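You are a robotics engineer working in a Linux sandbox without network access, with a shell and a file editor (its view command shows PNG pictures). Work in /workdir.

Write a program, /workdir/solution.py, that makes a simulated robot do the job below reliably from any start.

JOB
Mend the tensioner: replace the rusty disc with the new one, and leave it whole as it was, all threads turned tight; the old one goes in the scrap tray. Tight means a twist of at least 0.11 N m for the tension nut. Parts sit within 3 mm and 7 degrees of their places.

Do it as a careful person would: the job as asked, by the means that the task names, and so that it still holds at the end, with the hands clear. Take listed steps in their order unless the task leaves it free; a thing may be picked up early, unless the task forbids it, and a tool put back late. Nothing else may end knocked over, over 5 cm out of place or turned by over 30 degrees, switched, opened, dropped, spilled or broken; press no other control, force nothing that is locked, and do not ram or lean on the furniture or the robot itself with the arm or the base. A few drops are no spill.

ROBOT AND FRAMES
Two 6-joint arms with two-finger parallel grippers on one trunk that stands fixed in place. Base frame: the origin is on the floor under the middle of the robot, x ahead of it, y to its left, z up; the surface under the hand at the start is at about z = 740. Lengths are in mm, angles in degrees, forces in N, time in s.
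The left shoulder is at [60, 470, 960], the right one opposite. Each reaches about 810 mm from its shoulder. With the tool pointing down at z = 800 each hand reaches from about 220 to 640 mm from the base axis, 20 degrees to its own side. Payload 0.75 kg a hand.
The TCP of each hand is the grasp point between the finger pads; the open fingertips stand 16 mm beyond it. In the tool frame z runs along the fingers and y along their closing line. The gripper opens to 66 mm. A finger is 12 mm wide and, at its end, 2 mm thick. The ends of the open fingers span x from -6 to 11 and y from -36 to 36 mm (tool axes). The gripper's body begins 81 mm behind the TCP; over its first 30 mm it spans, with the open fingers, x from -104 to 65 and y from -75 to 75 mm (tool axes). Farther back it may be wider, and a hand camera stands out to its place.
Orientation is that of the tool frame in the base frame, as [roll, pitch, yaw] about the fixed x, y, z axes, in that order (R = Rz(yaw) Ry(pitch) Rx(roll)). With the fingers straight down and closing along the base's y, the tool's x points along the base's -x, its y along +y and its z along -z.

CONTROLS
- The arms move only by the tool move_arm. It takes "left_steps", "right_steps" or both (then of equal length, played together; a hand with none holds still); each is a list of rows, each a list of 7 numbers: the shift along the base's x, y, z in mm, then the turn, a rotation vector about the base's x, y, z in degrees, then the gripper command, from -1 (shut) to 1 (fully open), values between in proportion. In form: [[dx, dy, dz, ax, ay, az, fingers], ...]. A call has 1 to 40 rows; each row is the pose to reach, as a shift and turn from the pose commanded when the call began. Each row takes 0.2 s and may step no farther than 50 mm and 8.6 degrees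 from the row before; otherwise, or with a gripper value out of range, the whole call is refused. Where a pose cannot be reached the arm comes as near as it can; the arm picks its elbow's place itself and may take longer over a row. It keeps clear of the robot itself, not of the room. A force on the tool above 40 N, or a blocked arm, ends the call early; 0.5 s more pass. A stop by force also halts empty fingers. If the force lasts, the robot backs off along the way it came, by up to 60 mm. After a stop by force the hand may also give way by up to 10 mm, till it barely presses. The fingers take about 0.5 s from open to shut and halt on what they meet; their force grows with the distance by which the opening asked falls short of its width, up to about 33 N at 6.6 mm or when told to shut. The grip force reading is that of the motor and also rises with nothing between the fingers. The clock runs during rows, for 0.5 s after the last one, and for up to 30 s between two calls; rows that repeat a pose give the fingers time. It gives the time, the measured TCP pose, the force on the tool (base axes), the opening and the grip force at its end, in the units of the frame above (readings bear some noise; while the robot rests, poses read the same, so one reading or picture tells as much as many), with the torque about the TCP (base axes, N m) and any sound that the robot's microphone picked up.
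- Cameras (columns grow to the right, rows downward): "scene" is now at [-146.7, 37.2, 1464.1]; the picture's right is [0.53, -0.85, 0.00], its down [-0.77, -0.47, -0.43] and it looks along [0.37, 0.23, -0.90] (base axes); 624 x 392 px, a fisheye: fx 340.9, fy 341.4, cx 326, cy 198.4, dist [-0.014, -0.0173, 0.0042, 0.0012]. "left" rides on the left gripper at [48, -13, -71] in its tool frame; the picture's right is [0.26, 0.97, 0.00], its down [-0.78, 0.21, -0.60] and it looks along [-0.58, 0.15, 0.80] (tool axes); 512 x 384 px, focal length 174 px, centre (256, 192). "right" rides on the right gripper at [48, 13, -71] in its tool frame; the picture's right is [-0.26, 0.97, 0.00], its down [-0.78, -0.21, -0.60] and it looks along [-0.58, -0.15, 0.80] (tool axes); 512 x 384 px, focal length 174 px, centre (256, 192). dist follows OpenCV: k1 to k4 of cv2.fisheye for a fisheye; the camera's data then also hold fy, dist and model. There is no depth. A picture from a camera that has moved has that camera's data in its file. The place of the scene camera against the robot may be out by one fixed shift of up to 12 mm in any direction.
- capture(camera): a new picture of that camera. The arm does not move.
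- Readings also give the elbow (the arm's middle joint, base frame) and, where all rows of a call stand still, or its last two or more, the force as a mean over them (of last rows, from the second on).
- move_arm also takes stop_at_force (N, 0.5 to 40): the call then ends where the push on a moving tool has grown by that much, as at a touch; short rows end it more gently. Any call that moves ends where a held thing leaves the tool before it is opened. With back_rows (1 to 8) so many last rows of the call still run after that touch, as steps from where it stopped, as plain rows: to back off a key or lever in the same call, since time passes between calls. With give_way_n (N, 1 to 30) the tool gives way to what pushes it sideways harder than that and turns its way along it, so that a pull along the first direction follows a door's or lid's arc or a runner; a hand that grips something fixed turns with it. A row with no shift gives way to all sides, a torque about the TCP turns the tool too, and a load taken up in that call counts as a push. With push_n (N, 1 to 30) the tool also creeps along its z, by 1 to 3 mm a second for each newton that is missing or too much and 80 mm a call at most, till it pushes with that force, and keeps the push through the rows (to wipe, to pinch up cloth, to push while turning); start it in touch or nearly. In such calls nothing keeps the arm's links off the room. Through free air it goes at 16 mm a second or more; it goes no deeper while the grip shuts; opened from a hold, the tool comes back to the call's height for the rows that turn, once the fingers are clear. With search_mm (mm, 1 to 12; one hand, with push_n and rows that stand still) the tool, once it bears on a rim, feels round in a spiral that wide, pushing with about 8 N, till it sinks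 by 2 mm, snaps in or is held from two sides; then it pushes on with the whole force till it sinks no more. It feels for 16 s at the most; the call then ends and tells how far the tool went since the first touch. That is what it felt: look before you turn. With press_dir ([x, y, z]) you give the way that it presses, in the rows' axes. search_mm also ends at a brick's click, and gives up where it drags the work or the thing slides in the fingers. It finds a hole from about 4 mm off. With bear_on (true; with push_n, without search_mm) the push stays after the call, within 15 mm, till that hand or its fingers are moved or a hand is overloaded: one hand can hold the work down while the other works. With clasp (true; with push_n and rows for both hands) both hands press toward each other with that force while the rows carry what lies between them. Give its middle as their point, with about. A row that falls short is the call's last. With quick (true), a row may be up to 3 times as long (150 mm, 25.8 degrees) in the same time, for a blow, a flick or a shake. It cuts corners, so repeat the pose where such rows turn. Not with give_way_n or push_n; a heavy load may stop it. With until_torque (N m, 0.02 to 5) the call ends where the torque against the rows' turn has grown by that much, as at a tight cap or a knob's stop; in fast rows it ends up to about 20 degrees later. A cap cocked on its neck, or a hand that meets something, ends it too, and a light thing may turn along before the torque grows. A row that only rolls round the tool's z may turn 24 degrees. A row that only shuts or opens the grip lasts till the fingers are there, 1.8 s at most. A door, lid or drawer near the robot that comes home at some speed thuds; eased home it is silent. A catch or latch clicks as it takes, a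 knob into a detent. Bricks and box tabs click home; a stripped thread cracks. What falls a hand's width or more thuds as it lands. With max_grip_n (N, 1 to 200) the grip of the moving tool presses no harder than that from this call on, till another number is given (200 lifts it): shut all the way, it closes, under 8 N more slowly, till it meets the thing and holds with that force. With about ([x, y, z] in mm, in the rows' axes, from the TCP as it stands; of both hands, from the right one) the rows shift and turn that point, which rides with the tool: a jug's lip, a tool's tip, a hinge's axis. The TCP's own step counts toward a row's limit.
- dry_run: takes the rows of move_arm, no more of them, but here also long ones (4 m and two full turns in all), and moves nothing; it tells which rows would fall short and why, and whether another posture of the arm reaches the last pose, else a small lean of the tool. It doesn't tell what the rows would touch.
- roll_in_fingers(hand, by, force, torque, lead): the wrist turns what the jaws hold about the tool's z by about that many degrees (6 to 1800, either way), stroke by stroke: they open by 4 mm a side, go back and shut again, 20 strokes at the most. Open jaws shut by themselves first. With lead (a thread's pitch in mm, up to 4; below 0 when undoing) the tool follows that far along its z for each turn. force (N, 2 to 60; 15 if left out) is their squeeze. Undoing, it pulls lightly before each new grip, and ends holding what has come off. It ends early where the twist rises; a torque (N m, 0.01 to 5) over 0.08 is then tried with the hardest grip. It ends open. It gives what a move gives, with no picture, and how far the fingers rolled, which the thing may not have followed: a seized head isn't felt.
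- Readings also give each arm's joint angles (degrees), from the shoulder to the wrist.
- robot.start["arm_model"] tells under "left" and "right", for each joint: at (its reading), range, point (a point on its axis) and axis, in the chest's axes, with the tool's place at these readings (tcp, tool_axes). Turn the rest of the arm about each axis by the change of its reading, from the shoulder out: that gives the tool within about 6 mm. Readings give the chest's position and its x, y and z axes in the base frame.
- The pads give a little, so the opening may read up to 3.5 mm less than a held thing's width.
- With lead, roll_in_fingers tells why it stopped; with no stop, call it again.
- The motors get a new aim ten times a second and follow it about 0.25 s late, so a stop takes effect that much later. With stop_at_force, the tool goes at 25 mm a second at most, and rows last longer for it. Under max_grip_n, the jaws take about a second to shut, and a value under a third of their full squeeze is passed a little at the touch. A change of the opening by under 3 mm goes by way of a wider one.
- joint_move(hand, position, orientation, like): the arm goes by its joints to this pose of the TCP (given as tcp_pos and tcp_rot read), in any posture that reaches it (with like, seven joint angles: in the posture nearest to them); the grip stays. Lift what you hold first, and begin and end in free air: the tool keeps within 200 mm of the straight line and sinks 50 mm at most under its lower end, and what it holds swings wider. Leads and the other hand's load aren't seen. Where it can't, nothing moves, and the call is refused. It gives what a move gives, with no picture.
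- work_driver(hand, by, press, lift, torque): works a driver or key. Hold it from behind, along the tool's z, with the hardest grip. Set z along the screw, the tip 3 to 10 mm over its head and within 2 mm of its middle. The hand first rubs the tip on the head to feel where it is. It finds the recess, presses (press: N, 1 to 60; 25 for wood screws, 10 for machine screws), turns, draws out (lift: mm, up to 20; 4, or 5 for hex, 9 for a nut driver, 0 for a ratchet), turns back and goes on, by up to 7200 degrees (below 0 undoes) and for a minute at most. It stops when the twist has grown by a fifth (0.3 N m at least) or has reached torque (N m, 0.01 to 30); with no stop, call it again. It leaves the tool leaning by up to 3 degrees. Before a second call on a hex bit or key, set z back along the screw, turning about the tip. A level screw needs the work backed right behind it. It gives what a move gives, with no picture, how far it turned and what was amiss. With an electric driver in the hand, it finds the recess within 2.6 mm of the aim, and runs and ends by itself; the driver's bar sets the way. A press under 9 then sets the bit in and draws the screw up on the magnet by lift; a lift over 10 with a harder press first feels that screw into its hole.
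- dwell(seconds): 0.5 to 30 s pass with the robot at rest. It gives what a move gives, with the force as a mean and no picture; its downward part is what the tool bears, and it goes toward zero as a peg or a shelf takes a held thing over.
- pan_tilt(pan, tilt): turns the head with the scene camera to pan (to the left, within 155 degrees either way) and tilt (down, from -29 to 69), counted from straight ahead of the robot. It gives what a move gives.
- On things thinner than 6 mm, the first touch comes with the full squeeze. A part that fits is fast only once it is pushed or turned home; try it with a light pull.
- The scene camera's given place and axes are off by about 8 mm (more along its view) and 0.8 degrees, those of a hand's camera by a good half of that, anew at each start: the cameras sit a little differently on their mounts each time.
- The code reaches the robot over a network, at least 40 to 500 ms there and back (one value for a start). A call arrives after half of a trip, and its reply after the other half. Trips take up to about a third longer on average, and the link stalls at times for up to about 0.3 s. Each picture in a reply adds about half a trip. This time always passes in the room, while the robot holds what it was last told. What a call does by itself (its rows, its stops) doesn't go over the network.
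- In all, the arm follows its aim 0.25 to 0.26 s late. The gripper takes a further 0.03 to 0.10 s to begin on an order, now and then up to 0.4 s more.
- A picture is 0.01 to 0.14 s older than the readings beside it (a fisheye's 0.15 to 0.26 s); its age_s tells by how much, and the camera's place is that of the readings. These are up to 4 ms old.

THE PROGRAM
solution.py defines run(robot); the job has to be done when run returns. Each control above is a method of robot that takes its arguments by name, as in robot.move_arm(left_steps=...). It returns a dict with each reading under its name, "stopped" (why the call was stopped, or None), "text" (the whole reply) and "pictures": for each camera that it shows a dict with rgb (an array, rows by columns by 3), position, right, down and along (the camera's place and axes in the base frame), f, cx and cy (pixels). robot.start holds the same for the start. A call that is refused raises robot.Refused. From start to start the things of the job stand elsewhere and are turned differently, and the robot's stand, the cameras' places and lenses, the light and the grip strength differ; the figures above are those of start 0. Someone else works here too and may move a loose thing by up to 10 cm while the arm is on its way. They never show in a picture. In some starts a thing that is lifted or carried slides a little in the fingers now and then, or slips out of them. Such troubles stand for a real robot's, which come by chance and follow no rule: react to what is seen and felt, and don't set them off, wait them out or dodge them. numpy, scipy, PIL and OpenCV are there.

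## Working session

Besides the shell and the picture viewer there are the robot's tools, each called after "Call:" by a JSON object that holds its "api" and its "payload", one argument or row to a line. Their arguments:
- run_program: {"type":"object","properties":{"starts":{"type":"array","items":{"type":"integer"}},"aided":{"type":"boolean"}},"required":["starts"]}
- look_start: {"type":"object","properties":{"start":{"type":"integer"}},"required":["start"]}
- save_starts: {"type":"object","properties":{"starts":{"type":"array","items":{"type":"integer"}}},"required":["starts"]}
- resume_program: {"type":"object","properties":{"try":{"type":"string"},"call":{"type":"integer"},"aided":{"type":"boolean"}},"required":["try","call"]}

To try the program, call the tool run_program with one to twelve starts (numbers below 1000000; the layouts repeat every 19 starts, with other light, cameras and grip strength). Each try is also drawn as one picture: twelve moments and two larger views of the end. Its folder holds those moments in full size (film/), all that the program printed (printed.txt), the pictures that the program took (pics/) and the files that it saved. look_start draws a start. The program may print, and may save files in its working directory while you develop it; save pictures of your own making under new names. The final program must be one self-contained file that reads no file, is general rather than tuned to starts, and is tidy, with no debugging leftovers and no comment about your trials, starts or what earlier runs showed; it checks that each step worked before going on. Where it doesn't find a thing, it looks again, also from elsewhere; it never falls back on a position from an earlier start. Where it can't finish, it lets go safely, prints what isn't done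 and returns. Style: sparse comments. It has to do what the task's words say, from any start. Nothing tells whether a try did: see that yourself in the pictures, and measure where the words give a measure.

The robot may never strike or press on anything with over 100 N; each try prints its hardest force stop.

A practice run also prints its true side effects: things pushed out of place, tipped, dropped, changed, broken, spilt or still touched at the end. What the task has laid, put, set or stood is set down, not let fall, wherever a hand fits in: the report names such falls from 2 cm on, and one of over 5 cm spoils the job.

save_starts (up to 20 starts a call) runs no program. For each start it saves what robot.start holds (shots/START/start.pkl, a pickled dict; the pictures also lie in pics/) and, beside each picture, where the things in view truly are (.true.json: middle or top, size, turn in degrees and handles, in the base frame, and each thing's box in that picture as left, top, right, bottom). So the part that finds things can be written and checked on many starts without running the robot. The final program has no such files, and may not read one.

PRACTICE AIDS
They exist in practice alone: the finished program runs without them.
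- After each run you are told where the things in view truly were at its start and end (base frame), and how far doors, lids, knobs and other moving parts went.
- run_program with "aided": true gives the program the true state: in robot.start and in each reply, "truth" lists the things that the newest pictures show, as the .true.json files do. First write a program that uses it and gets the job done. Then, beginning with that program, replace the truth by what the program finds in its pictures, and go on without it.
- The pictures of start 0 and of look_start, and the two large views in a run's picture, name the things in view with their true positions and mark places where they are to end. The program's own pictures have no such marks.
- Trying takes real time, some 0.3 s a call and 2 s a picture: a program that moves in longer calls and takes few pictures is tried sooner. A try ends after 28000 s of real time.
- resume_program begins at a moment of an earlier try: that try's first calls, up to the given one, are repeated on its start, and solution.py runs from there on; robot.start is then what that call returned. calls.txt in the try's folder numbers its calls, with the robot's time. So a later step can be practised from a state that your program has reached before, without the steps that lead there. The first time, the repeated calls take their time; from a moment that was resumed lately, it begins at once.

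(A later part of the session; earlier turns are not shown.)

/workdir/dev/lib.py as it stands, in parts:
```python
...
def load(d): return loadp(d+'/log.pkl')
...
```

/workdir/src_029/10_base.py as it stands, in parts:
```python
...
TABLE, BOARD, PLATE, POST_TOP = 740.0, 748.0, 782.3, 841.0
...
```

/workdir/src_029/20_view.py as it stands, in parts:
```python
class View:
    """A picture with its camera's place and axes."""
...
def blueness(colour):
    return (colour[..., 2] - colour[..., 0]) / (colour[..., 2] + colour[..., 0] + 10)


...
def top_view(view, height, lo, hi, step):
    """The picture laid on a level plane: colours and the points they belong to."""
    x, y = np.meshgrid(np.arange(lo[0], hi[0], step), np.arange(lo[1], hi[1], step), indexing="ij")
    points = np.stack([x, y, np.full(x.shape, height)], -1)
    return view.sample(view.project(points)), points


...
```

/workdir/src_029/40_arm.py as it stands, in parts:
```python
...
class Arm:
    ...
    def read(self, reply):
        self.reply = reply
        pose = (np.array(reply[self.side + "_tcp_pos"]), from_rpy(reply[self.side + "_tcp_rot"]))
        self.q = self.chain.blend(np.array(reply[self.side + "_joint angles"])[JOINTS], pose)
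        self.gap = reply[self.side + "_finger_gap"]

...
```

Call:
{"api": "run_program", "payload": {
  "starts": [212,213,214,215,216,217,218,1226,5007,31337,77777,424242],
  "aided": true
}}

```text
start 212: the program ran to its end; ended at 588 s after 327 calls; force stops 0; side effects: none; picture: runs/030_start212/film.png
truly, at the start (base frame, mm): disc middle [345.0, 151.0, 753.0], turned 102.0 degrees; spring cup middle [390.0, -10.0, 814.0], turned -90.0 degrees; tension spring middle [390.0, -10.0, 826.0], turned -90.0 degrees; tension nut middle [390.0, -10.0, 843.0], turned -90.0 degrees; rusty disc middle [390.0, -10.0, 803.0], turned -90.0 degrees; scrap top [390.0, -145.0, 752.0], turned -90.0 degrees; scrap tray middle [390.0, -145.0, 759.0], turned -90.0 degrees; tensioner block middle [390.0, -10.0, 795.0], turned -90.0 degrees; service board middle [360.0, -10.0, 744.0], turned -90.0 degrees; embroidery hoop middle [554.0, 189.0, 744.0], turned -20.0 degrees; lint roller middle [510.0, 410.0, 766.0], turned -85.0 degrees; tensioner leaflet middle [680.0, -85.0, 873.0], turned -90.0 degrees
truly, at the end (base frame, mm): disc middle [385.0, -16.0, 803.0], turned 76.0 degrees; tension nut middle [384.0, -16.0, 843.0], turned -133.0 degrees; rusty disc middle [390.0, -147.0, 757.0], turned -96.0 degrees; scrap top [390.0, -145.0, 752.0], turned -90.0 degrees; lint roller middle [510.0, 410.0, 766.0], turned -85.0 degrees; scrap tray middle [390.0, -145.0, 759.0], turned -90.0 degrees; sponge middle [600.0, 360.0, 756.0]; embroidery hoop middle [554.0, 189.0, 744.0], turned -20.0 degrees; linen square middle [643.0, -523.0, 753.0], its own corners [[509.0, -390.0, 753.0], [517.0, -647.0, 759.0], [760.0, -648.0, 753.0], [754.0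, -392.0, 759.0]], 100% lying open; wool pressing mat middle [640.0, -520.0, 746.0], turned -90.0 degrees
The tensioner is mended, its nut tight at 0.20 N m, the rusty disc in the tray.

start 213: the program ran to its end; ended at 656 s after 383 calls; force stops 0; side effects: none; picture: runs/030_start213/film.png
truly, at the start (base frame, mm): disc middle [424.0, 198.0, 753.0], turned -46.0 degrees; spring cup middle [440.0, 40.0, 814.0], turned -90.0 degrees; tension spring middle [440.0, 40.0, 826.0], turned -90.0 degrees; tension nut middle [440.0, 40.0, 843.0], turned -90.0 degrees; rusty disc middle [440.0, 40.0, 803.0], turned -90.0 degrees; scrap top [440.0, -95.0, 752.0], turned -90.0 degrees; scrap tray middle [440.0, -95.0, 759.0], turned -90.0 degrees; tensioner block middle [440.0, 40.0, 795.0], turned -90.0 degrees; service board middle [410.0, 40.0, 744.0], turned -90.0 degrees; tensioner leaflet middle [730.0, -35.0, 873.0], turned -90.0 degrees; embroidery hoop middle [604.0, 239.0, 744.0], turned -20.0 degrees
truly, at the end (base frame, mm): disc middle [434.0, 43.0, 803.0], turned -63.0 degrees; spring cup middle [434.0, 43.0, 814.0], turned -84.0 degrees; tension nut middle [434.0, 43.0, 843.0], turned -84.0 degrees; rusty disc middle [443.0, -96.0, 757.0], turned -87.0 degrees; scrap top [440.0, -95.0, 752.0], turned -90.0 degrees; lint roller middle [560.0, 460.0, 766.0], turned -85.0 degrees; sponge middle [650.0, 410.0, 756.0]; embroidery hoop middle [604.0, 239.0, 744.0], turned -20.0 degrees; scrap tray middle [440.0, -95.0, 759.0], turned -90.0 degrees
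The tensioner is mended, its nut tight at 0.22 N m, the rusty disc in the tray.

start 214: the program ran to its end; ended at 567 s after 329 calls; force stops 0; side effects: none; picture: runs/030_start214/film.png
truly, at the start (base frame, mm): disc middle [406.0, 158.0, 753.0], turned -179.0 degrees; tension nut middle [490.0, 90.0, 843.0], turned -90.0 degrees; rusty disc middle [490.0, 90.0, 803.0], turned -90.0 degrees; scrap top [490.0, -45.0, 752.0], turned -90.0 degrees; scrap tray middle [490.0, -45.0, 759.0], turned -90.0 degrees; tensioner block middle [490.0, 90.0, 795.0], turned -90.0 degrees; service board middle [460.0, 90.0, 744.0], turned -90.0 degrees; embroidery hoop middle [654.0, 288.0, 744.0], turned -20.0 degrees
truly, at the end (base frame, mm): disc middle [492.0, 90.0, 803.0], turned -118.0 degrees; spring cup middle [492.0, 90.0, 814.0], turned -90.0 degrees; tension nut middle [491.0, 90.0, 843.0], turned 162.0 degrees; rusty disc middle [494.0, -46.0, 757.0], turned -87.0 degrees; scrap top [490.0, -45.0, 752.0], turned -90.0 degrees; lint roller middle [610.0, 510.0, 766.0], turned -85.0 degrees; tensioner block middle [491.0, 90.0, 795.0], turned -90.0 degrees; service board middle [460.0, 90.0, 744.0], turned -90.0 degrees; embroidery hoop middle [654.0, 288.0, 744.0], turned -20.0 degrees
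The tensioner is mended, its nut tight at 0.19 N m, the rusty disc in the tray.

start 215: the program ran to its end; ended at 723 s after 379 calls; force stops 2, the hardest at 40 N; side effects: none; picture: runs/030_start215/film.png
truly, at the start (base frame, mm): disc middle [396.0, 165.0, 753.0], turned -171.0 degrees; tension nut middle [490.0, 90.0, 843.0], turned -90.0 degrees; scrap top [490.0, -45.0, 752.0], turned -90.0 degrees; scrap tray middle [490.0, -45.0, 759.0], turned -90.0 degrees; tensioner block middle [490.0, 90.0, 795.0], turned -90.0 degrees; service board middle [460.0, 90.0, 744.0], turned -90.0 degrees; embroidery hoop middle [654.0, 288.0, 744.0], turned -20.0 degrees
truly, at the end (base frame, mm): disc middle [485.0, 92.0, 803.0], turned -123.0 degrees; spring cup middle [485.0, 92.0, 814.0], turned -92.0 degrees; tension nut middle [485.0, 93.0, 843.0], turned -163.0 degrees; rusty disc middle [491.0, -46.0, 757.0], turned -89.0 degrees; scrap top [490.0, -45.0, 752.0], turned -90.0 degrees; lint roller middle [610.0, 510.0, 766.0], turned -85.0 degrees; tensioner block middle [485.0, 93.0, 795.0], turned -92.0 degrees; service board middle [460.0, 90.0, 744.0], turned -90.0 degrees; embroidery hoop middle [654.0, 288.0, 744.0], turned -20.0 degrees
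The tensioner is mended, its nut tight at 0.16 N m, the rusty disc in the tray.

start 216: the program ran to its end; ended at 798 s after 373 calls; force stops 0; side effects: none; picture: runs/030_start216/film.png
truly, at the start (base frame, mm): disc middle [470.0, 47.0, 750.0], turned -163.0 degrees; spring cup middle [390.0, -10.0, 814.0], turned -90.0 degrees; tension nut middle [390.0, -10.0, 843.0], turned -90.0 degrees; rusty disc middle [390.0, -10.0, 803.0], turned -90.0 degrees; scrap top [390.0, -145.0, 752.0], turned -90.0 degrees; tensioner block middle [390.0, -10.0, 795.0], turned -90.0 degrees; service board middle [360.0, -10.0, 744.0], turned -90.0 degrees; scrap tray middle [390.0, -145.0, 759.0], turned -90.0 degrees; embroidery hoop middle [554.0, 189.0, 744.0], turned -20.0 degrees; tensioner leaflet middle [680.0, -85.0, 873.0], turned -90.0 degrees; lint roller middle [510.0, 410.0, 766.0], turned -85.0 degrees
truly, at the end (base frame, mm): disc middle [385.0, -19.0, 803.0], turned 115.0 degrees; spring cup middle [385.0, -19.0, 814.0], turned -94.0 degrees; tension spring middle [385.0, -19.0, 826.0], turned -64.0 degrees; tension nut middle [385.0, -18.0, 843.0], turned -153.0 degrees; rusty disc middle [390.0, -145.0, 757.0], turned -100.0 degrees; scrap top [390.0, -145.0, 752.0], turned -90.0 degrees; lint roller middle [510.0, 410.0, 766.0], turned -85.0 degrees; scrap tray middle [390.0, -145.0, 759.0], turned -90.0 degrees; sponge middle [600.0, 360.0, 756.0]; embroidery hoop middle [554.0, 189.0, 744.0], turned -20.0 degrees; linen square middle [643.0, -523.0, 753.0], its own corners [[509.0, -390.0, 753.0], [517.0, -647.0, 759.0], [760.0, -648.0, 753.0], [754.0, -392.0, 759.0]], 100% lying open; wool pressing mat middle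 [640.0, -520.0, 746.0], turned -90.0 degrees
The tensioner is mended, its nut tight at 0.20 N m, the rusty disc in the tray.

start 217: the program ran to its end; ended at 624 s after 372 calls; force stops 0; side effects: none; picture: runs/030_start217/film.png
truly, at the start (base frame, mm): disc middle [407.0, 135.0, 751.0], turned 40.0 degrees; spring cup middle [340.0, -60.0, 814.0], turned -90.0 degrees; tension nut middle [340.0, -60.0, 843.0], turned -90.0 degrees; rusty disc middle [340.0, -60.0, 803.0], turned -90.0 degrees; scrap top [340.0, -195.0, 752.0], turned -90.0 degrees; tensioner block middle [340.0, -60.0, 795.0], turned -90.0 degrees; service board middle [310.0, -60.0, 744.0], turned -90.0 degrees; embroidery hoop middle [504.0, 139.0, 744.0], turned -20.0 degrees; scrap tray middle [340.0, -195.0, 759.0], turned -90.0 degrees; lint roller middle [460.0, 360.0, 766.0], turned -85.0 degrees; tensioner leaflet middle [630.0, -135.0, 873.0], turned -90.0 degrees; sponge middle [550.0, 310.0, 756.0]; embroidery hoop middle [673.0, 152.0, 744.0], turned 40.0 degrees
truly, at the end (base frame, mm): disc middle [342.0, -64.0, 803.0], turned 52.0 degrees; tension spring middle [341.0, -64.0, 826.0], turned -93.0 degrees; tension nut middle [341.0, -63.0, 843.0], turned -129.0 degrees; rusty disc middle [342.0, -195.0, 757.0], turned -102.0 degrees; scrap top [340.0, -195.0, 752.0], turned -90.0 degrees; lint roller middle [460.0, 360.0, 766.0], turned -85.0 degrees; scrap tray middle [340.0, -195.0, 759.0], turned -90.0 degrees; sponge middle [550.0, 310.0, 756.0]; linen square middle [593.0, -573.0, 753.0], its own corners [[459.0, -440.0, 753.0], [467.0, -697.0, 759.0], [710.0, -698.0, 753.0], [704.0, -442.0, 759.0]], 100% lying open; wool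 pressing mat middle [590.0, -570.0, 746.0], turned -90.0 degrees; embroidery hoop middle [504.0, 139.0, 744.0], turned -20.0 degrees; tensioner block middle [341.0, -63.0, 795.0], turned -93.0 degrees; folded fabric middle [670.0, 390.0, 748.0], turned -87.0 degrees; service board middle [310.0, -60.0, 744.0], turned -90.0 degrees; tensioner leaflet middle [630.0, -135.0, 873.0], turned -90.0 degrees
The tensioner is mended, its nut tight at 0.19 N m, the rusty disc in the tray.

start 218: the program ran to its end; ended at 13 s after 14 calls; force stops 0; side effects: none; picture: runs/030_start218/film.png
truly, at the start (base frame, mm): disc middle [345.0, 97.0, 753.0], turned 2.0 degrees; spring cup middle [440.0, -10.0, 814.0], turned -90.0 degrees; tension spring middle [440.0, -10.0, 826.0], turned -90.0 degrees; tension nut middle [440.0, -10.0, 843.0], turned -90.0 degrees; rusty disc middle [440.0, -10.0, 803.0], turned -90.0 degrees; scrap top [440.0, -145.0, 752.0], turned -90.0 degrees; scrap tray middle [440.0, -145.0, 759.0], turned -90.0 degrees; tensioner block middle [440.0, -10.0, 795.0], turned -90.0 degrees; service board middle [410.0, -10.0, 744.0], turned -90.0 degrees; tensioner leaflet middle [730.0, -85.0, 873.0], turned -90.0 degrees; embroidery hoop middle [604.0, 189.0, 744.0], turned -20.0 degrees; lint roller middle [560.0, 410.0, 766.0], turned -85.0 degrees
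truly, at the end (base frame, mm): disc middle [345.0, 97.0, 753.0], turned 2.0 degrees; spring cup middle [440.0, -10.0, 814.0], turned -90.0 degrees; tension spring middle [440.0, -10.0, 826.0], turned -90.0 degrees; tension nut middle [440.0, -10.0, 843.0], turned -90.0 degrees; rusty disc middle [440.0, -10.0, 803.0], turned -90.0 degrees; scrap top [440.0, -145.0, 752.0], turned -90.0 degrees; lint roller middle [560.0, 410.0, 766.0], turned -85.0 degrees; scrap tray middle [440.0, -145.0, 759.0], turned -90.0 degrees; sponge middle [650.0, 360.0, 756.0]; embroidery hoop middle [604.0, 189.0, 744.0], turned -20.0 degrees
Stopped: the tensioner is not to be seen. Not done: find the tensioner, the tray and the new disc; take off the tension nut; take off the tension spring; take off the spring cup; put the rusty disc in the tray; put on the new disc; put on the spring cup; put on the tension spring; put on the tension nut; tighten the nut.

start 1226: the program ran to its end; ended at 556 s after 319 calls; force stops 0; side effects: none; picture: runs/030_start1226/film.png
truly, at the start (base frame, mm): disc middle [260.0, 109.0, 753.0], turned 82.0 degrees; spring cup middle [340.0, -10.0, 814.0], turned -90.0 degrees; tension nut middle [340.0, -10.0, 843.0], turned -90.0 degrees; rusty disc middle [340.0, -10.0, 803.0], turned -90.0 degrees; scrap top [340.0, -145.0, 752.0], turned -90.0 degrees; embroidery hoop middle [504.0, 189.0, 744.0], turned -20.0 degrees; tensioner block middle [340.0, -10.0, 795.0], turned -90.0 degrees; service board middle [310.0, -10.0, 744.0], turned -90.0 degrees; lint roller middle [460.0, 410.0, 766.0], turned -85.0 degrees; sponge middle [550.0, 360.0, 756.0]; scrap tray middle [340.0, -145.0, 759.0], turned -90.0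 degrees; embroidery hoop middle [673.0, 203.0, 744.0], turned 40.0 degrees; tensioner leaflet middle [630.0, -85.0, 873.0], turned -90.0 degrees
truly, at the end (base frame, mm): disc middle [339.0, -12.0, 803.0], turned 69.0 degrees; spring cup middle [339.0, -11.0, 814.0], turned -89.0 degrees; tension nut middle [339.0, -11.0, 843.0], turned -166.0 degrees; rusty disc middle [340.0, -144.0, 757.0], turned -98.0 degrees; scrap top [340.0, -144.0, 752.0], turned -90.0 degrees; lint roller middle [460.0, 410.0, 766.0], turned -85.0 degrees; sponge middle [550.0, 360.0, 756.0]; scrap tray middle [340.0, -144.0, 759.0], turned -90.0 degrees; embroidery hoop middle [504.0, 189.0, 744.0], turned -20.0 degrees; linen square middle [593.0, -523.0, 753.0], its own corners [[459.0, -390.0, 753.0], [467.0, -647.0, 759.0], [710.0, -648.0, 753.0], [704.0, -392.0, 759.0]], 100% lying open; wool pressing mat middle [590.0, -520.0, 746.0], turned -90.0 degrees; folded fabric middle [670.0, 440.0, 748.0], turned -87.0 degrees
The tensioner is mended, its nut tight at 0.23 N m, the rusty disc in the tray.

start 5007: the program ran to its end; ended at 567 s after 332 calls; force stops 0; side effects: none; picture: runs/030_start5007/film.png
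truly, at the start (base frame, mm): disc middle [260.0, 109.0, 753.0], turned 82.0 degrees; spring cup middle [340.0, -10.0, 814.0], turned -90.0 degrees; tension nut middle [340.0, -10.0, 843.0], turned -90.0 degrees; rusty disc middle [340.0, -10.0, 803.0], turned -90.0 degrees; scrap top [340.0, -145.0, 752.0], turned -90.0 degrees; tensioner block middle [340.0, -10.0, 795.0], turned -90.0 degrees; service board middle [310.0, -10.0, 744.0], turned -90.0 degrees; scrap tray middle [340.0, -145.0, 759.0], turned -90.0 degrees; embroidery hoop middle [504.0, 189.0, 744.0], turned -20.0 degrees; tensioner leaflet middle [630.0, -85.0, 873.0], turned -90.0 degrees
truly, at the end (base frame, mm): disc middle [339.0, -20.0, 803.0], turned 65.0 degrees; spring cup middle [339.0, -19.0, 814.0], turned -94.0 degrees; tension nut middle [339.0, -19.0, 843.0], turned -146.0 degrees; rusty disc middle [340.0, -146.0, 757.0], turned -99.0 degrees; scrap top [340.0, -146.0, 752.0], turned -90.0 degrees; lint roller middle [460.0, 410.0, 766.0], turned -85.0 degrees; sponge middle [550.0, 360.0, 756.0]; scrap tray middle [340.0, -146.0, 759.0], turned -90.0 degrees; embroidery hoop middle [504.0, 189.0, 744.0], turned -20.0 degrees; linen square middle [593.0, -523.0, 753.0], its own corners [[459.0, -390.0, 753.0], [467.0, -647.0, 759.0], [710.0, -648.0, 753.0], [704.0, -392.0, 759.0]], 100% lying open; wool pressing mat middle [590.0, -520.0, 746.0], turned -90.0 degrees; folded fabric middle [670.0, 440.0, 748.0], turned -87.0 degrees
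The tensioner is mended, its nut tight at 0.19 N m, the rusty disc in the tray.

start 31337: the program ran to its end; ended at 683 s after 372 calls; force stops 1, the hardest at 40 N; side effects: none; picture: runs/030_start31337/film.png
truly, at the start (base frame, mm): disc middle [396.0, 165.0, 753.0], turned -171.0 degrees; spring cup middle [490.0, 90.0, 814.0], turned -90.0 degrees; tension nut middle [490.0, 90.0, 843.0], turned -90.0 degrees; rusty disc middle [490.0, 90.0, 803.0], turned -90.0 degrees; scrap top [490.0, -45.0, 752.0], turned -90.0 degrees; tensioner block middle [490.0, 90.0, 795.0], turned -90.0 degrees; service board middle [460.0, 90.0, 744.0], turned -90.0 degrees; scrap tray middle [490.0, -45.0, 759.0], turned -90.0 degrees; embroidery hoop middle [654.0, 288.0, 744.0], turned -20.0 degrees; lint roller middle [610.0, 510.0, 766.0], turned -85.0 degrees
truly, at the end (base frame, mm): disc middle [485.0, 95.0, 803.0], turned -128.0 degrees; spring cup middle [485.0, 95.0, 814.0], turned -98.0 degrees; tension nut middle [485.0, 95.0, 843.0], turned 170.0 degrees; rusty disc middle [489.0, -44.0, 757.0], turned -98.0 degrees; scrap top [491.0, -46.0, 752.0], turned -90.0 degrees; lint roller middle [610.0, 510.0, 766.0], turned -85.0 degrees; tensioner block middle [485.0, 95.0, 795.0], turned -97.0 degrees; service board middle [461.0, 90.0, 744.0], turned -90.0 degrees; embroidery hoop middle [654.0, 288.0, 744.0], turned -20.0 degrees
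The tensioner is mended, its nut tight at 0.19 N m, the rusty disc in the tray.

start 77777: the program ran to its end; ended at 581 s after 333 calls; force stops 0; side effects: none; picture: runs/030_start77777/film.png
truly, at the start (base frame, mm): disc middle [260.0, 109.0, 753.0], turned 82.0 degrees; spring cup middle [340.0, -10.0, 814.0], turned -90.0 degrees; tension nut middle [340.0, -10.0, 843.0], turned -90.0 degrees; rusty disc middle [340.0, -10.0, 803.0], turned -90.0 degrees; scrap top [340.0, -145.0, 752.0], turned -90.0 degrees; tensioner block middle [340.0, -10.0, 795.0], turned -90.0 degrees; scrap tray middle [340.0, -145.0, 759.0], turned -90.0 degrees; service board middle [310.0, -10.0, 744.0], turned -90.0 degrees; embroidery hoop middle [504.0, 189.0, 744.0], turned -20.0 degrees; tensioner leaflet middle [630.0, -85.0, 873.0], turned -90.0 degrees
truly, at the end (base frame, mm): disc middle [339.0, -13.0, 803.0], turned 68.0 degrees; spring cup middle [339.0, -13.0, 814.0], turned -89.0 degrees; tension nut middle [339.0, -13.0, 843.0], turned -137.0 degrees; rusty disc middle [338.0, -146.0, 757.0], turned -99.0 degrees; scrap top [340.0, -145.0, 752.0], turned -90.0 degrees; lint roller middle [460.0, 410.0, 766.0], turned -85.0 degrees; sponge middle [550.0, 360.0, 756.0]; scrap tray middle [340.0, -145.0, 759.0], turned -90.0 degrees; embroidery hoop middle [504.0, 189.0, 744.0], turned -20.0 degrees; linen square middle [593.0, -523.0, 753.0], its own corners [[459.0, -390.0, 753.0], [467.0, -647.0, 759.0], [710.0, -648.0, 753.0], [704.0, -392.0, 759.0]], 100% lying open; wool pressing mat middle [590.0, -520.0, 746.0], turned -90.0 degrees; folded fabric middle [670.0, 440.0, 748.0], turned -87.0 degrees
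The tensioner is mended, its nut tight at 0.20 N m, the rusty disc in the tray.

start 424242: the program ran to its end; ended at 612 s after 315 calls; force stops 0; side effects: none; picture: runs/030_start424242/film.png
truly, at the start (base frame, mm): disc middle [260.0, 109.0, 753.0], turned 82.0 degrees; spring cup middle [340.0, -10.0, 814.0], turned -90.0 degrees; tension spring middle [340.0, -10.0, 826.0], turned -90.0 degrees; tension nut middle [340.0, -10.0, 843.0], turned -90.0 degrees; rusty disc middle [340.0, -10.0, 803.0], turned -90.0 degrees; scrap top [340.0, -145.0, 752.0], turned -90.0 degrees; tensioner block middle [340.0, -10.0, 795.0], turned -90.0 degrees; service board middle [310.0, -10.0, 744.0], turned -90.0 degrees; embroidery hoop middle [504.0, 189.0, 744.0], turned -20.0 degrees; scrap tray middle [340.0, -145.0, 759.0], turned -90.0 degrees; lint roller middle [460.0, 410.0, 766.0], turned -85.0 degrees; tensioner leaflet middle [630.0, -85.0, 873.0], turned -90.0 degrees; sponge middle [550.0, 360.0, 756.0]; embroidery hoop middle [673.0, 202.0, 744.0], turned 40.0 degrees
truly, at the end (base frame, mm): disc middle [338.0, -15.0, 803.0], turned 68.0 degrees; spring cup middle [339.0, -15.0, 814.0], turned -91.0 degrees; tension spring middle [339.0, -15.0, 826.0], turned -22.0 degrees; tension nut middle [338.0, -15.0, 843.0], turned -136.0 degrees; rusty disc middle [337.0, -143.0, 757.0], turned -80.0 degrees; scrap top [337.0, -144.0, 752.0], turned -90.0 degrees; lint roller middle [460.0, 410.0, 766.0], turned -85.0 degrees; sponge middle [550.0, 360.0, 756.0]; scrap tray middle [337.0, -144.0, 759.0], turned -90.0 degrees; embroidery hoop middle [504.0, 189.0, 744.0], turned -20.0 degrees; linen square middle [593.0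, -523.0, 753.0], its own corners [[459.0, -390.0, 753.0], [467.0, -647.0, 759.0], [710.0, -648.0, 753.0], [704.0, -392.0, 759.0]], 100% lying open; wool pressing mat middle [590.0, -520.0, 746.0], turned -90.0 degrees; folded fabric middle [670.0, 440.0, 748.0], turned -87.0 degrees
The tensioner is mended, its nut tight at 0.23 N m, the rusty disc in the tray.
```

```bash
cd /workdir; ls runs/030_start218/pics; cat dev/lib.py; python3 - <<'E'
from PIL import Image
import glob
fs=sorted(glob.glob('/workdir/runs/030_start218/pics/*scene.png'))[1:3]+sorted(glob.glob('/workdir/runs/030_start218/pics/000_[lr]*.png'))
W=Image.new('RGB',(1248,784))
for i,f in enumerate(fs): W.paste(Image.open(f),(i%2*624,i//2*392))
W.save('/tmp/a.png')
E
```

```text
000_left.json
000_left.png
000_right.json
000_right.png
000_scene.json
000_scene.png
006_scene.json
006_scene.png
009_scene.json
009_scene.png
012_scene.json
012_scene.png
015_scene.json
015_scene.png
import glob,pickle,sys
exec(''.join(open(f).read() for f in sorted(glob.glob('/workdir/src/*.py'))))
np.set_printoptions(suppress=True,linewidth=220,precision=2)
def loadp(f):
    out=[]
    with open(f,'rb') as f:
        while 1:
            try: out.append(pickle.load(f))
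            except Exception: break
    return out
def load(d): return loadp(d+'/log.pkl')
def views(d):
    out=[]
    for x in loadp(d+'/views.pkl'):
        v=View.__new__(View); v.__dict__.update(x); v.rgb=v.rgb.astype(np.float32); out.append(v)
    return out
def tile(ims,cols,out='/workdir/pics/a.png'):
    h=max(i.shape[0] for i in ims);w=max(i.shape[1] for i in ims); rows=-(-len(ims)//cols)
    G=np.zeros((rows*h,cols*w,3),np.uint8)
    for k,i in enumerate(ims): G[k//cols*h:k//cols*h+i.shape[0],k%cols*w:k%cols*w+i.shape[1]]=i
    cv2.imwrite(out,G)
def crop(v,c,half,sc,pts=(),label=''):
    c=np.round(c).astype(int); im=cv2.getRectSubPix(v.rgb[...,::-1].astype(np.uint8),(2*half+1,2*half+1),(float(c[0]),float(c[1])))
    im=cv2.resize(im,None,fx=sc,fy=sc,interpolation=cv2.INTER_CUBIC)
    for P,col in pts:
        for p in np.reshape(P,(-1,2)):
            p=((p-c+half+.5)*sc).astype(int)
            if 0<=p[0]<im.shape[1] and 0<=p[1]<im.shape[0]: im[p[1],p[0]]=col; im[p[1]-1,p[0]]=col; im[p[1],p[0]-1]=col
    cv2.putText(im,label,(3,12),0,0.4,(0,0,0),3);cv2.putText(im,label,(3,12),0,0.4,(0,255,255),1)
    return im
class _R:
    start=pickle.load(open('/workdir/shots/0/start.pkl','rb'))
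def mkjob(): return Job(_R)
TN={'new disc':'disc'}
def truth(v,part):
    t=v.truth.get(TN.get(part.name,part.name)); return t
```

View /tmp/a.png

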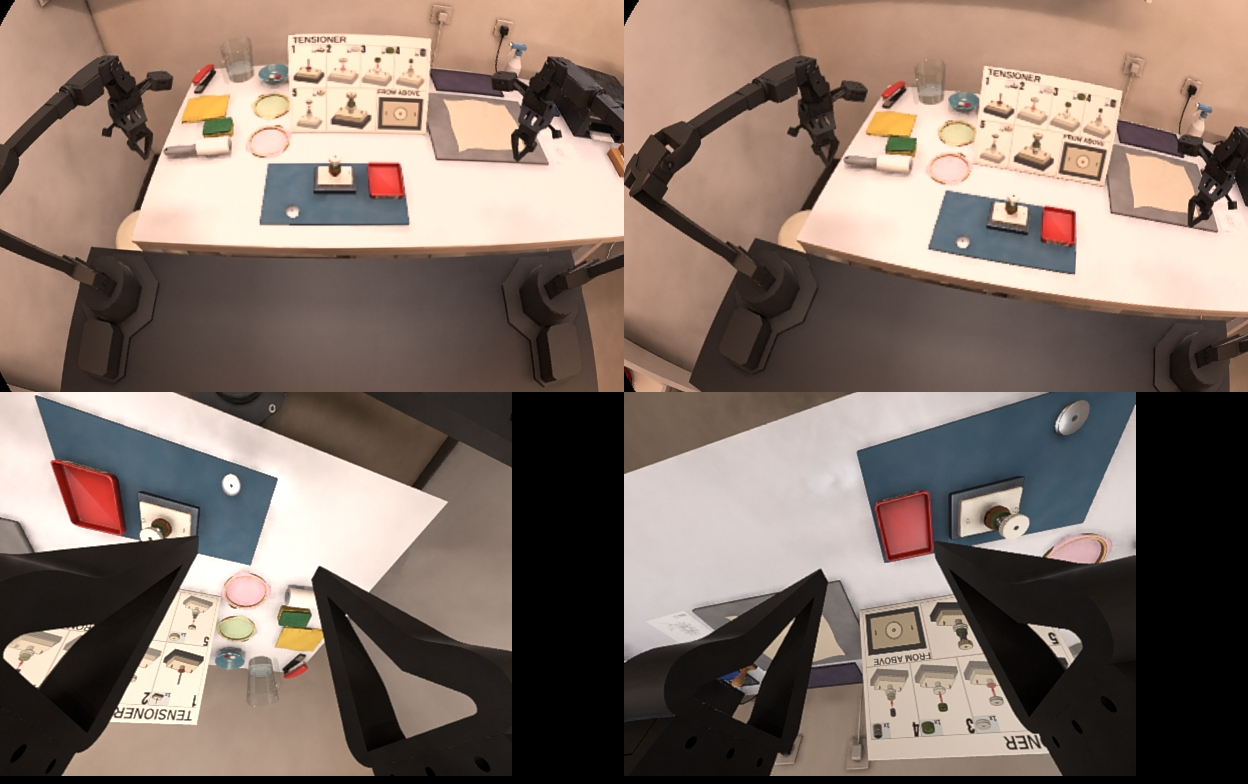

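```bash
cd /workdir && cat > dev/kit.py <<'E'
exec(open('/workdir/dev/lib.py').read())
import json
from PIL import Image
def pic(f):
    d=json.load(open(f[:-4]+'.json')); d['rgb']=np.array(Image.open(f).convert('RGB')); return d
E
python3 - <<'E'
exec(open('/workdir/dev/kit.py').read())
print({k:v for k,v in pic('/workdir/runs/030_start218/pics/006_scene.png').items() if k!='rgb'})
rows=[];seen=set()
for d in sorted(glob.glob('/workdir/runs/0[23]*')):
    s=d.split('start')[1]
    if s in seen or not glob.glob(d+'/pics/006_scene.png'): continue
    seen.add(s)
    v=View(pic(d+'/pics/006_scene.png'))
    colour, points = top_view(v, BOARD, (100, -600), (800, 600), 2.0)
    table = np.median(colour[colour.min(-1) >= np.percentile(colour.min(-1), 75)], 0) + 1
    P={0:(340,-10),1:(290,-110),2:(340,-60),3:(390,-10),4:(440,40),5:(490,90),6:(490,90),7:(390,-10),8:(340,-60),9:(440,-10),10:(340,-10),11:(490,90),12:(390,-10),13:(440,-60),14:(390,-10),15:(340,40),16:(390,40),17:(490,-60),18:(390,90)}[int(s)%19]
    m=(abs(points[...,0]-P[0]+60)<25)&(abs(points[...,1]-P[1]-110)<40)
    b=np.median(colour[m],0); c=b*table[1]/table
    rows.append((c[1]/c[0],blueness(c),s,table,b))
rows.sort(key=lambda r:r[0])
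for r in rows[:8]+rows[-4:]: print('%.2f %.2f'%r[:2],*r[2:])
print(len(rows))
E
```

```text
{'position': [-121.9, 0.1, 1477.3], 'right': [0.001, -1.0, 0.0], 'down': [-0.8185, -0.0008, -0.5745], 'along': [0.5745, 0.0006, -0.8185], 'f': 340.9, 'cx': 326.0, 'cy': 198.4, 'fy': 341.4, 'dist': [-0.014, -0.0173, 0.0042, 0.0012], 'model': 'fisheye', 'age_s': 0.195}
1.18 0.16 218 [255.98 245.11 226.  ] [106.5  120.72 131.55]
1.20 0.16 115 [241.49 233.05 230.78] [ 79.88  92.83 107.31]
1.27 0.17 208 [255.94 244.87 224.64] [ 94.31 114.3  119.78]
1.29 0.20 28 [240.88 248.9  255.84] [ 90.23 120.09 147.71]
1.32 0.20 202 [250.19 242.81 237.31] [ 84.04 107.58 121.41]
1.33 0.17 424242 [255.97 255.97 255.97] [179.75 238.22 254.67]
1.33 0.20 214 [255.99 255.99 255.97] [102.84 136.33 158.11]
1.33 0.22 119 [255.98 255.96 255.96] [ 95.88 127.25 153.91]
1.43 0.28 102 [255.21 251.69 255.85] [ 79.   111.07 143.66]
1.43 0.28 109 [253.94 255.4  255.89] [ 81.88 118.11 150.85]
1.46 0.30 213 [255.94 255.97 255.97] [ 85.19 124.33 162.15]
1.48 0.25 18 [122.   117.05 114.41] [34.29 48.62 57.18]
70
```

Call:
{"api": "save_starts", "payload": {
  "starts": [300,301,302,303,304,305,306,307,308,309,310,311,312,313,314,315,316,317,318,319]
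}}

```text
shots/300: start.pkl, pics/000_scene.true.json, pics/000_right.true.json, pics/000_left.true.json
shots/301: start.pkl, pics/000_scene.true.json, pics/000_right.true.json, pics/000_left.true.json
shots/302: start.pkl, pics/000_scene.true.json, pics/000_right.true.json, pics/000_left.true.json
shots/303: start.pkl, pics/000_scene.true.json, pics/000_right.true.json, pics/000_left.true.json
shots/304: start.pkl, pics/000_scene.true.json, pics/000_right.true.json, pics/000_left.true.json
shots/305: start.pkl, pics/000_scene.true.json, pics/000_right.true.json, pics/000_left.true.json
shots/306: start.pkl, pics/000_scene.true.json, pics/000_right.true.json, pics/000_left.true.json
shots/307: start.pkl, pics/000_scene.true.json, pics/000_right.true.json, pics/000_left.true.json
shots/308: start.pkl, pics/000_scene.true.json, pics/000_right.true.json, pics/000_left.true.json
shots/309: start.pkl, pics/000_scene.true.json, pics/000_right.true.json, pics/000_left.true.json
shots/310: start.pkl, pics/000_scene.true.json, pics/000_right.true.json, pics/000_left.true.json
shots/311: start.pkl, pics/000_scene.true.json, pics/000_right.true.json, pics/000_left.true.json
shots/312: start.pkl, pics/000_scene.true.json, pics/000_right.true.json, pics/000_left.true.json
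shots/313: start.pkl, pics/000_scene.true.json, pics/000_right.true.json, pics/000_left.true.json
shots/314: start.pkl, pics/000_scene.true.json, pics/000_right.true.json, pics/000_left.true.json
shots/315: start.pkl, pics/000_scene.true.json, pics/000_right.true.json, pics/000_left.true.json
shots/316: start.pkl, pics/000_scene.true.json, pics/000_right.true.json, pics/000_left.true.json
shots/317: start.pkl, pics/000_scene.true.json, pics/000_right.true.json, pics/000_left.true.json
shots/318: start.pkl, pics/000_scene.true.json, pics/000_right.true.json, pics/000_left.true.json
shots/319: start.pkl, pics/000_scene.true.json, pics/000_right.true.json, pics/000_left.true.json
```

Call:
{"api": "save_starts", "payload": {
  "starts": [320,321,322,323,324,325,326,327,328,329,330,331,332,333,334,335,336,337,338,339]
}}

```text
shots/320: start.pkl, pics/000_scene.true.json, pics/000_right.true.json, pics/000_left.true.json
shots/321: start.pkl, pics/000_scene.true.json, pics/000_right.true.json, pics/000_left.true.json
shots/322: start.pkl, pics/000_scene.true.json, pics/000_right.true.json, pics/000_left.true.json
shots/323: start.pkl, pics/000_scene.true.json, pics/000_right.true.json, pics/000_left.true.json
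shots/324: start.pkl, pics/000_scene.true.json, pics/000_right.true.json, pics/000_left.true.json
shots/325: start.pkl, pics/000_scene.true.json, pics/000_right.true.json, pics/000_left.true.json
shots/326: start.pkl, pics/000_scene.true.json, pics/000_right.true.json, pics/000_left.true.json
shots/327: start.pkl, pics/000_scene.true.json, pics/000_right.true.json, pics/000_left.true.json
shots/328: start.pkl, pics/000_scene.true.json, pics/000_right.true.json, pics/000_left.true.json
shots/329: start.pkl, pics/000_scene.true.json, pics/000_right.true.json, pics/000_left.true.json
shots/330: start.pkl, pics/000_scene.true.json, pics/000_right.true.json, pics/000_left.true.json
shots/331: start.pkl, pics/000_scene.true.json, pics/000_right.true.json, pics/000_left.true.json
shots/332: start.pkl, pics/000_scene.true.json, pics/000_right.true.json, pics/000_left.true.json
shots/333: start.pkl, pics/000_scene.true.json, pics/000_right.true.json, pics/000_left.true.json
shots/334: start.pkl, pics/000_scene.true.json, pics/000_right.true.json, pics/000_left.true.json
shots/335: start.pkl, pics/000_scene.true.json, pics/000_right.true.json, pics/000_left.true.json
shots/336: start.pkl, pics/000_scene.true.json, pics/000_right.true.json, pics/000_left.true.json
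shots/337: start.pkl, pics/000_scene.true.json, pics/000_right.true.json, pics/000_left.true.json
shots/338: start.pkl, pics/000_scene.true.json, pics/000_right.true.json, pics/000_left.true.json
shots/339: start.pkl, pics/000_scene.true.json, pics/000_right.true.json, pics/000_left.true.json
```

Call:
{"api": "save_starts", "payload": {
  "starts": [340,341,342,343,344,345,346,347,348,349,350,351,352,353,354,355,356,357,358,359]
}}

```text
shots/340: start.pkl, pics/000_scene.true.json, pics/000_right.true.json, pics/000_left.true.json
shots/341: start.pkl, pics/000_scene.true.json, pics/000_right.true.json, pics/000_left.true.json
shots/342: start.pkl, pics/000_scene.true.json, pics/000_right.true.json, pics/000_left.true.json
shots/343: start.pkl, pics/000_scene.true.json, pics/000_right.true.json, pics/000_left.true.json
shots/344: start.pkl, pics/000_scene.true.json, pics/000_right.true.json, pics/000_left.true.json
shots/345: start.pkl, pics/000_scene.true.json, pics/000_right.true.json, pics/000_left.true.json
shots/346: start.pkl, pics/000_scene.true.json, pics/000_right.true.json, pics/000_left.true.json
shots/347: start.pkl, pics/000_scene.true.json, pics/000_right.true.json, pics/000_left.true.json
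shots/348: start.pkl, pics/000_scene.true.json, pics/000_right.true.json, pics/000_left.true.json
shots/349: start.pkl, pics/000_scene.true.json, pics/000_right.true.json, pics/000_left.true.json
shots/350: start.pkl, pics/000_scene.true.json, pics/000_right.true.json, pics/000_left.true.json
shots/351: start.pkl, pics/000_scene.true.json, pics/000_right.true.json, pics/000_left.true.json
shots/352: start.pkl, pics/000_scene.true.json, pics/000_right.true.json, pics/000_left.true.json
shots/353: start.pkl, pics/000_scene.true.json, pics/000_right.true.json, pics/000_left.true.json
shots/354: start.pkl, pics/000_scene.true.json, pics/000_right.true.json, pics/000_left.true.json
shots/355: start.pkl, pics/000_scene.true.json, pics/000_right.true.json, pics/000_left.true.json
shots/356: start.pkl, pics/000_scene.true.json, pics/000_right.true.json, pics/000_left.true.json
shots/357: start.pkl, pics/000_scene.true.json, pics/000_right.true.json, pics/000_left.true.json
shots/358: start.pkl, pics/000_scene.true.json, pics/000_right.true.json, pics/000_left.true.json
shots/359: start.pkl, pics/000_scene.true.json, pics/000_right.true.json, pics/000_left.true.json
```

Call:
{"api": "save_starts", "payload": {
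  "starts": [360,361,362,363,364,365,366,367,368,369,370,371,372,373,374,375,376,377,378,379]
}}

```text
shots/360: start.pkl, pics/000_scene.true.json, pics/000_right.true.json, pics/000_left.true.json
shots/361: start.pkl, pics/000_scene.true.json, pics/000_right.true.json, pics/000_left.true.json
shots/362: start.pkl, pics/000_scene.true.json, pics/000_right.true.json, pics/000_left.true.json
shots/363: start.pkl, pics/000_scene.true.json, pics/000_right.true.json, pics/000_left.true.json
shots/364: start.pkl, pics/000_scene.true.json, pics/000_right.true.json, pics/000_left.true.json
shots/365: start.pkl, pics/000_scene.true.json, pics/000_right.true.json, pics/000_left.true.json
shots/366: start.pkl, pics/000_scene.true.json, pics/000_right.true.json, pics/000_left.true.json
shots/367: start.pkl, pics/000_scene.true.json, pics/000_right.true.json, pics/000_left.true.json
shots/368: start.pkl, pics/000_scene.true.json, pics/000_right.true.json, pics/000_left.true.json
shots/369: start.pkl, pics/000_scene.true.json, pics/000_right.true.json, pics/000_left.true.json
shots/370: start.pkl, pics/000_scene.true.json, pics/000_right.true.json, pics/000_left.true.json
shots/371: start.pkl, pics/000_scene.true.json, pics/000_right.true.json, pics/000_left.true.json
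shots/372: start.pkl, pics/000_scene.true.json, pics/000_right.true.json, pics/000_left.true.json
shots/373: start.pkl, pics/000_scene.true.json, pics/000_right.true.json, pics/000_left.true.json
shots/374: start.pkl, pics/000_scene.true.json, pics/000_right.true.json, pics/000_left.true.json
shots/375: start.pkl, pics/000_scene.true.json, pics/000_right.true.json, pics/000_left.true.json
shots/376: start.pkl, pics/000_scene.true.json, pics/000_right.true.json, pics/000_left.true.json
shots/377: start.pkl, pics/000_scene.true.json, pics/000_right.true.json, pics/000_left.true.json
shots/378: start.pkl, pics/000_scene.true.json, pics/000_right.true.json, pics/000_left.true.json
shots/379: start.pkl, pics/000_scene.true.json, pics/000_right.true.json, pics/000_left.true.json
```

Call:
{"api": "save_starts", "payload": {
  "starts": [380,381,382,383,384,385,386,387,388,389,390,391,392,393,394,395,396,397,398,399]
}}

```text
shots/380: start.pkl, pics/000_scene.true.json, pics/000_right.true.json, pics/000_left.true.json
shots/381: start.pkl, pics/000_scene.true.json, pics/000_right.true.json, pics/000_left.true.json
shots/382: start.pkl, pics/000_scene.true.json, pics/000_right.true.json, pics/000_left.true.json
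shots/383: start.pkl, pics/000_scene.true.json, pics/000_right.true.json, pics/000_left.true.json
shots/384: start.pkl, pics/000_scene.true.json, pics/000_right.true.json, pics/000_left.true.json
shots/385: start.pkl, pics/000_scene.true.json, pics/000_right.true.json, pics/000_left.true.json
shots/386: start.pkl, pics/000_scene.true.json, pics/000_right.true.json, pics/000_left.true.json
shots/387: start.pkl, pics/000_scene.true.json, pics/000_right.true.json, pics/000_left.true.json
shots/388: start.pkl, pics/000_scene.true.json, pics/000_right.true.json, pics/000_left.true.json
shots/389: start.pkl, pics/000_scene.true.json, pics/000_right.true.json, pics/000_left.true.json
shots/390: start.pkl, pics/000_scene.true.json, pics/000_right.true.json, pics/000_left.true.json
shots/391: start.pkl, pics/000_scene.true.json, pics/000_right.true.json, pics/000_left.true.json
shots/392: start.pkl, pics/000_scene.true.json, pics/000_right.true.json, pics/000_left.true.json
shots/393: start.pkl, pics/000_scene.true.json, pics/000_right.true.json, pics/000_left.true.json
shots/394: start.pkl, pics/000_scene.true.json, pics/000_right.true.json, pics/000_left.true.json
shots/395: start.pkl, pics/000_scene.true.json, pics/000_right.true.json, pics/000_left.true.json
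shots/396: start.pkl, pics/000_scene.true.json, pics/000_right.true.json, pics/000_left.true.json
shots/397: start.pkl, pics/000_scene.true.json, pics/000_right.true.json, pics/000_left.true.json
shots/398: start.pkl, pics/000_scene.true.json, pics/000_right.true.json, pics/000_left.true.json
shots/399: start.pkl, pics/000_scene.true.json, pics/000_right.true.json, pics/000_left.true.json
```

Call:
{"api": "save_starts", "payload": {
  "starts": [400,401,402,403,404,405,406,407,408,409,410,411,412,413,414,415,416,417,418,419]
}}

```text
shots/400: start.pkl, pics/000_scene.true.json, pics/000_right.true.json, pics/000_left.true.json
shots/401: start.pkl, pics/000_scene.true.json, pics/000_right.true.json, pics/000_left.true.json
shots/402: start.pkl, pics/000_scene.true.json, pics/000_right.true.json, pics/000_left.true.json
shots/403: start.pkl, pics/000_scene.true.json, pics/000_right.true.json, pics/000_left.true.json
shots/404: start.pkl, pics/000_scene.true.json, pics/000_right.true.json, pics/000_left.true.json
shots/405: start.pkl, pics/000_scene.true.json, pics/000_right.true.json, pics/000_left.true.json
shots/406: start.pkl, pics/000_scene.true.json, pics/000_right.true.json, pics/000_left.true.json
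shots/407: start.pkl, pics/000_scene.true.json, pics/000_right.true.json, pics/000_left.true.json
shots/408: start.pkl, pics/000_scene.true.json, pics/000_right.true.json, pics/000_left.true.json
shots/409: start.pkl, pics/000_scene.true.json, pics/000_right.true.json, pics/000_left.true.json
shots/410: start.pkl, pics/000_scene.true.json, pics/000_right.true.json, pics/000_left.true.json
shots/411: start.pkl, pics/000_scene.true.json, pics/000_right.true.json, pics/000_left.true.json
shots/412: start.pkl, pics/000_scene.true.json, pics/000_right.true.json, pics/000_left.true.json
shots/413: start.pkl, pics/000_scene.true.json, pics/000_right.true.json, pics/000_left.true.json
shots/414: start.pkl, pics/000_scene.true.json, pics/000_right.true.json, pics/000_left.true.json
shots/415: start.pkl, pics/000_scene.true.json, pics/000_right.true.json, pics/000_left.true.json
shots/416: start.pkl, pics/000_scene.true.json, pics/000_right.true.json, pics/000_left.true.json
shots/417: start.pkl, pics/000_scene.true.json, pics/000_right.true.json, pics/000_left.true.json
shots/418: start.pkl, pics/000_scene.true.json, pics/000_right.true.json, pics/000_left.true.json
shots/419: start.pkl, pics/000_scene.true.json, pics/000_right.true.json, pics/000_left.true.json
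```

Call:
{"api": "save_starts", "payload": {
  "starts": [420,421,422,423,424,425,426,427,428,429,430,431,432,433,434,435,436,437,438,439]
}}

```text
shots/420: start.pkl, pics/000_scene.true.json, pics/000_right.true.json, pics/000_left.true.json
shots/421: start.pkl, pics/000_scene.true.json, pics/000_right.true.json, pics/000_left.true.json
shots/422: start.pkl, pics/000_scene.true.json, pics/000_right.true.json, pics/000_left.true.json
shots/423: start.pkl, pics/000_scene.true.json, pics/000_right.true.json, pics/000_left.true.json
shots/424: start.pkl, pics/000_scene.true.json, pics/000_right.true.json, pics/000_left.true.json
shots/425: start.pkl, pics/000_scene.true.json, pics/000_right.true.json, pics/000_left.true.json
shots/426: start.pkl, pics/000_scene.true.json, pics/000_right.true.json, pics/000_left.true.json
shots/427: start.pkl, pics/000_scene.true.json, pics/000_right.true.json, pics/000_left.true.json
shots/428: start.pkl, pics/000_scene.true.json, pics/000_right.true.json, pics/000_left.true.json
shots/429: start.pkl, pics/000_scene.true.json, pics/000_right.true.json, pics/000_left.true.json
shots/430: start.pkl, pics/000_scene.true.json, pics/000_right.true.json, pics/000_left.true.json
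shots/431: start.pkl, pics/000_scene.true.json, pics/000_right.true.json, pics/000_left.true.json
shots/432: start.pkl, pics/000_scene.true.json, pics/000_right.true.json, pics/000_left.true.json
shots/433: start.pkl, pics/000_scene.true.json, pics/000_right.true.json, pics/000_left.true.json
shots/434: start.pkl, pics/000_scene.true.json, pics/000_right.true.json, pics/000_left.true.json
shots/435: start.pkl, pics/000_scene.true.json, pics/000_right.true.json, pics/000_left.true.json
shots/436: start.pkl, pics/000_scene.true.json, pics/000_right.true.json, pics/000_left.true.json
shots/437: start.pkl, pics/000_scene.true.json, pics/000_right.true.json, pics/000_left.true.json
shots/438: start.pkl, pics/000_scene.true.json, pics/000_right.true.json, pics/000_left.true.json
shots/439: start.pkl, pics/000_scene.true.json, pics/000_right.true.json, pics/000_left.true.json
```

Call:
{"api": "save_starts", "payload": {
  "starts": [440,441,442,443,444,445,446,447,448,449,450,451,452,453,454,455,456,457,458,459]
}}

```text
shots/440: start.pkl, pics/000_scene.true.json, pics/000_right.true.json, pics/000_left.true.json
shots/441: start.pkl, pics/000_scene.true.json, pics/000_right.true.json, pics/000_left.true.json
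shots/442: start.pkl, pics/000_scene.true.json, pics/000_right.true.json, pics/000_left.true.json
shots/443: start.pkl, pics/000_scene.true.json, pics/000_right.true.json, pics/000_left.true.json
shots/444: start.pkl, pics/000_scene.true.json, pics/000_right.true.json, pics/000_left.true.json
shots/445: start.pkl, pics/000_scene.true.json, pics/000_right.true.json, pics/000_left.true.json
shots/446: start.pkl, pics/000_scene.true.json, pics/000_right.true.json, pics/000_left.true.json
shots/447: start.pkl, pics/000_scene.true.json, pics/000_right.true.json, pics/000_left.true.json
shots/448: start.pkl, pics/000_scene.true.json, pics/000_right.true.json, pics/000_left.true.json
shots/449: start.pkl, pics/000_scene.true.json, pics/000_right.true.json, pics/000_left.true.json
shots/450: start.pkl, pics/000_scene.true.json, pics/000_right.true.json, pics/000_left.true.json
shots/451: start.pkl, pics/000_scene.true.json, pics/000_right.true.json, pics/000_left.true.json
shots/452: start.pkl, pics/000_scene.true.json, pics/000_right.true.json, pics/000_left.true.json
shots/453: start.pkl, pics/000_scene.true.json, pics/000_right.true.json, pics/000_left.true.json
shots/454: start.pkl, pics/000_scene.true.json, pics/000_right.true.json, pics/000_left.true.json
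shots/455: start.pkl, pics/000_scene.true.json, pics/000_right.true.json, pics/000_left.true.json
shots/456: start.pkl, pics/000_scene.true.json, pics/000_right.true.json, pics/000_left.true.json
shots/457: start.pkl, pics/000_scene.true.json, pics/000_right.true.json, pics/000_left.true.json
shots/458: start.pkl, pics/000_scene.true.json, pics/000_right.true.json, pics/000_left.true.json
shots/459: start.pkl, pics/000_scene.true.json, pics/000_right.true.json, pics/000_left.true.json
```

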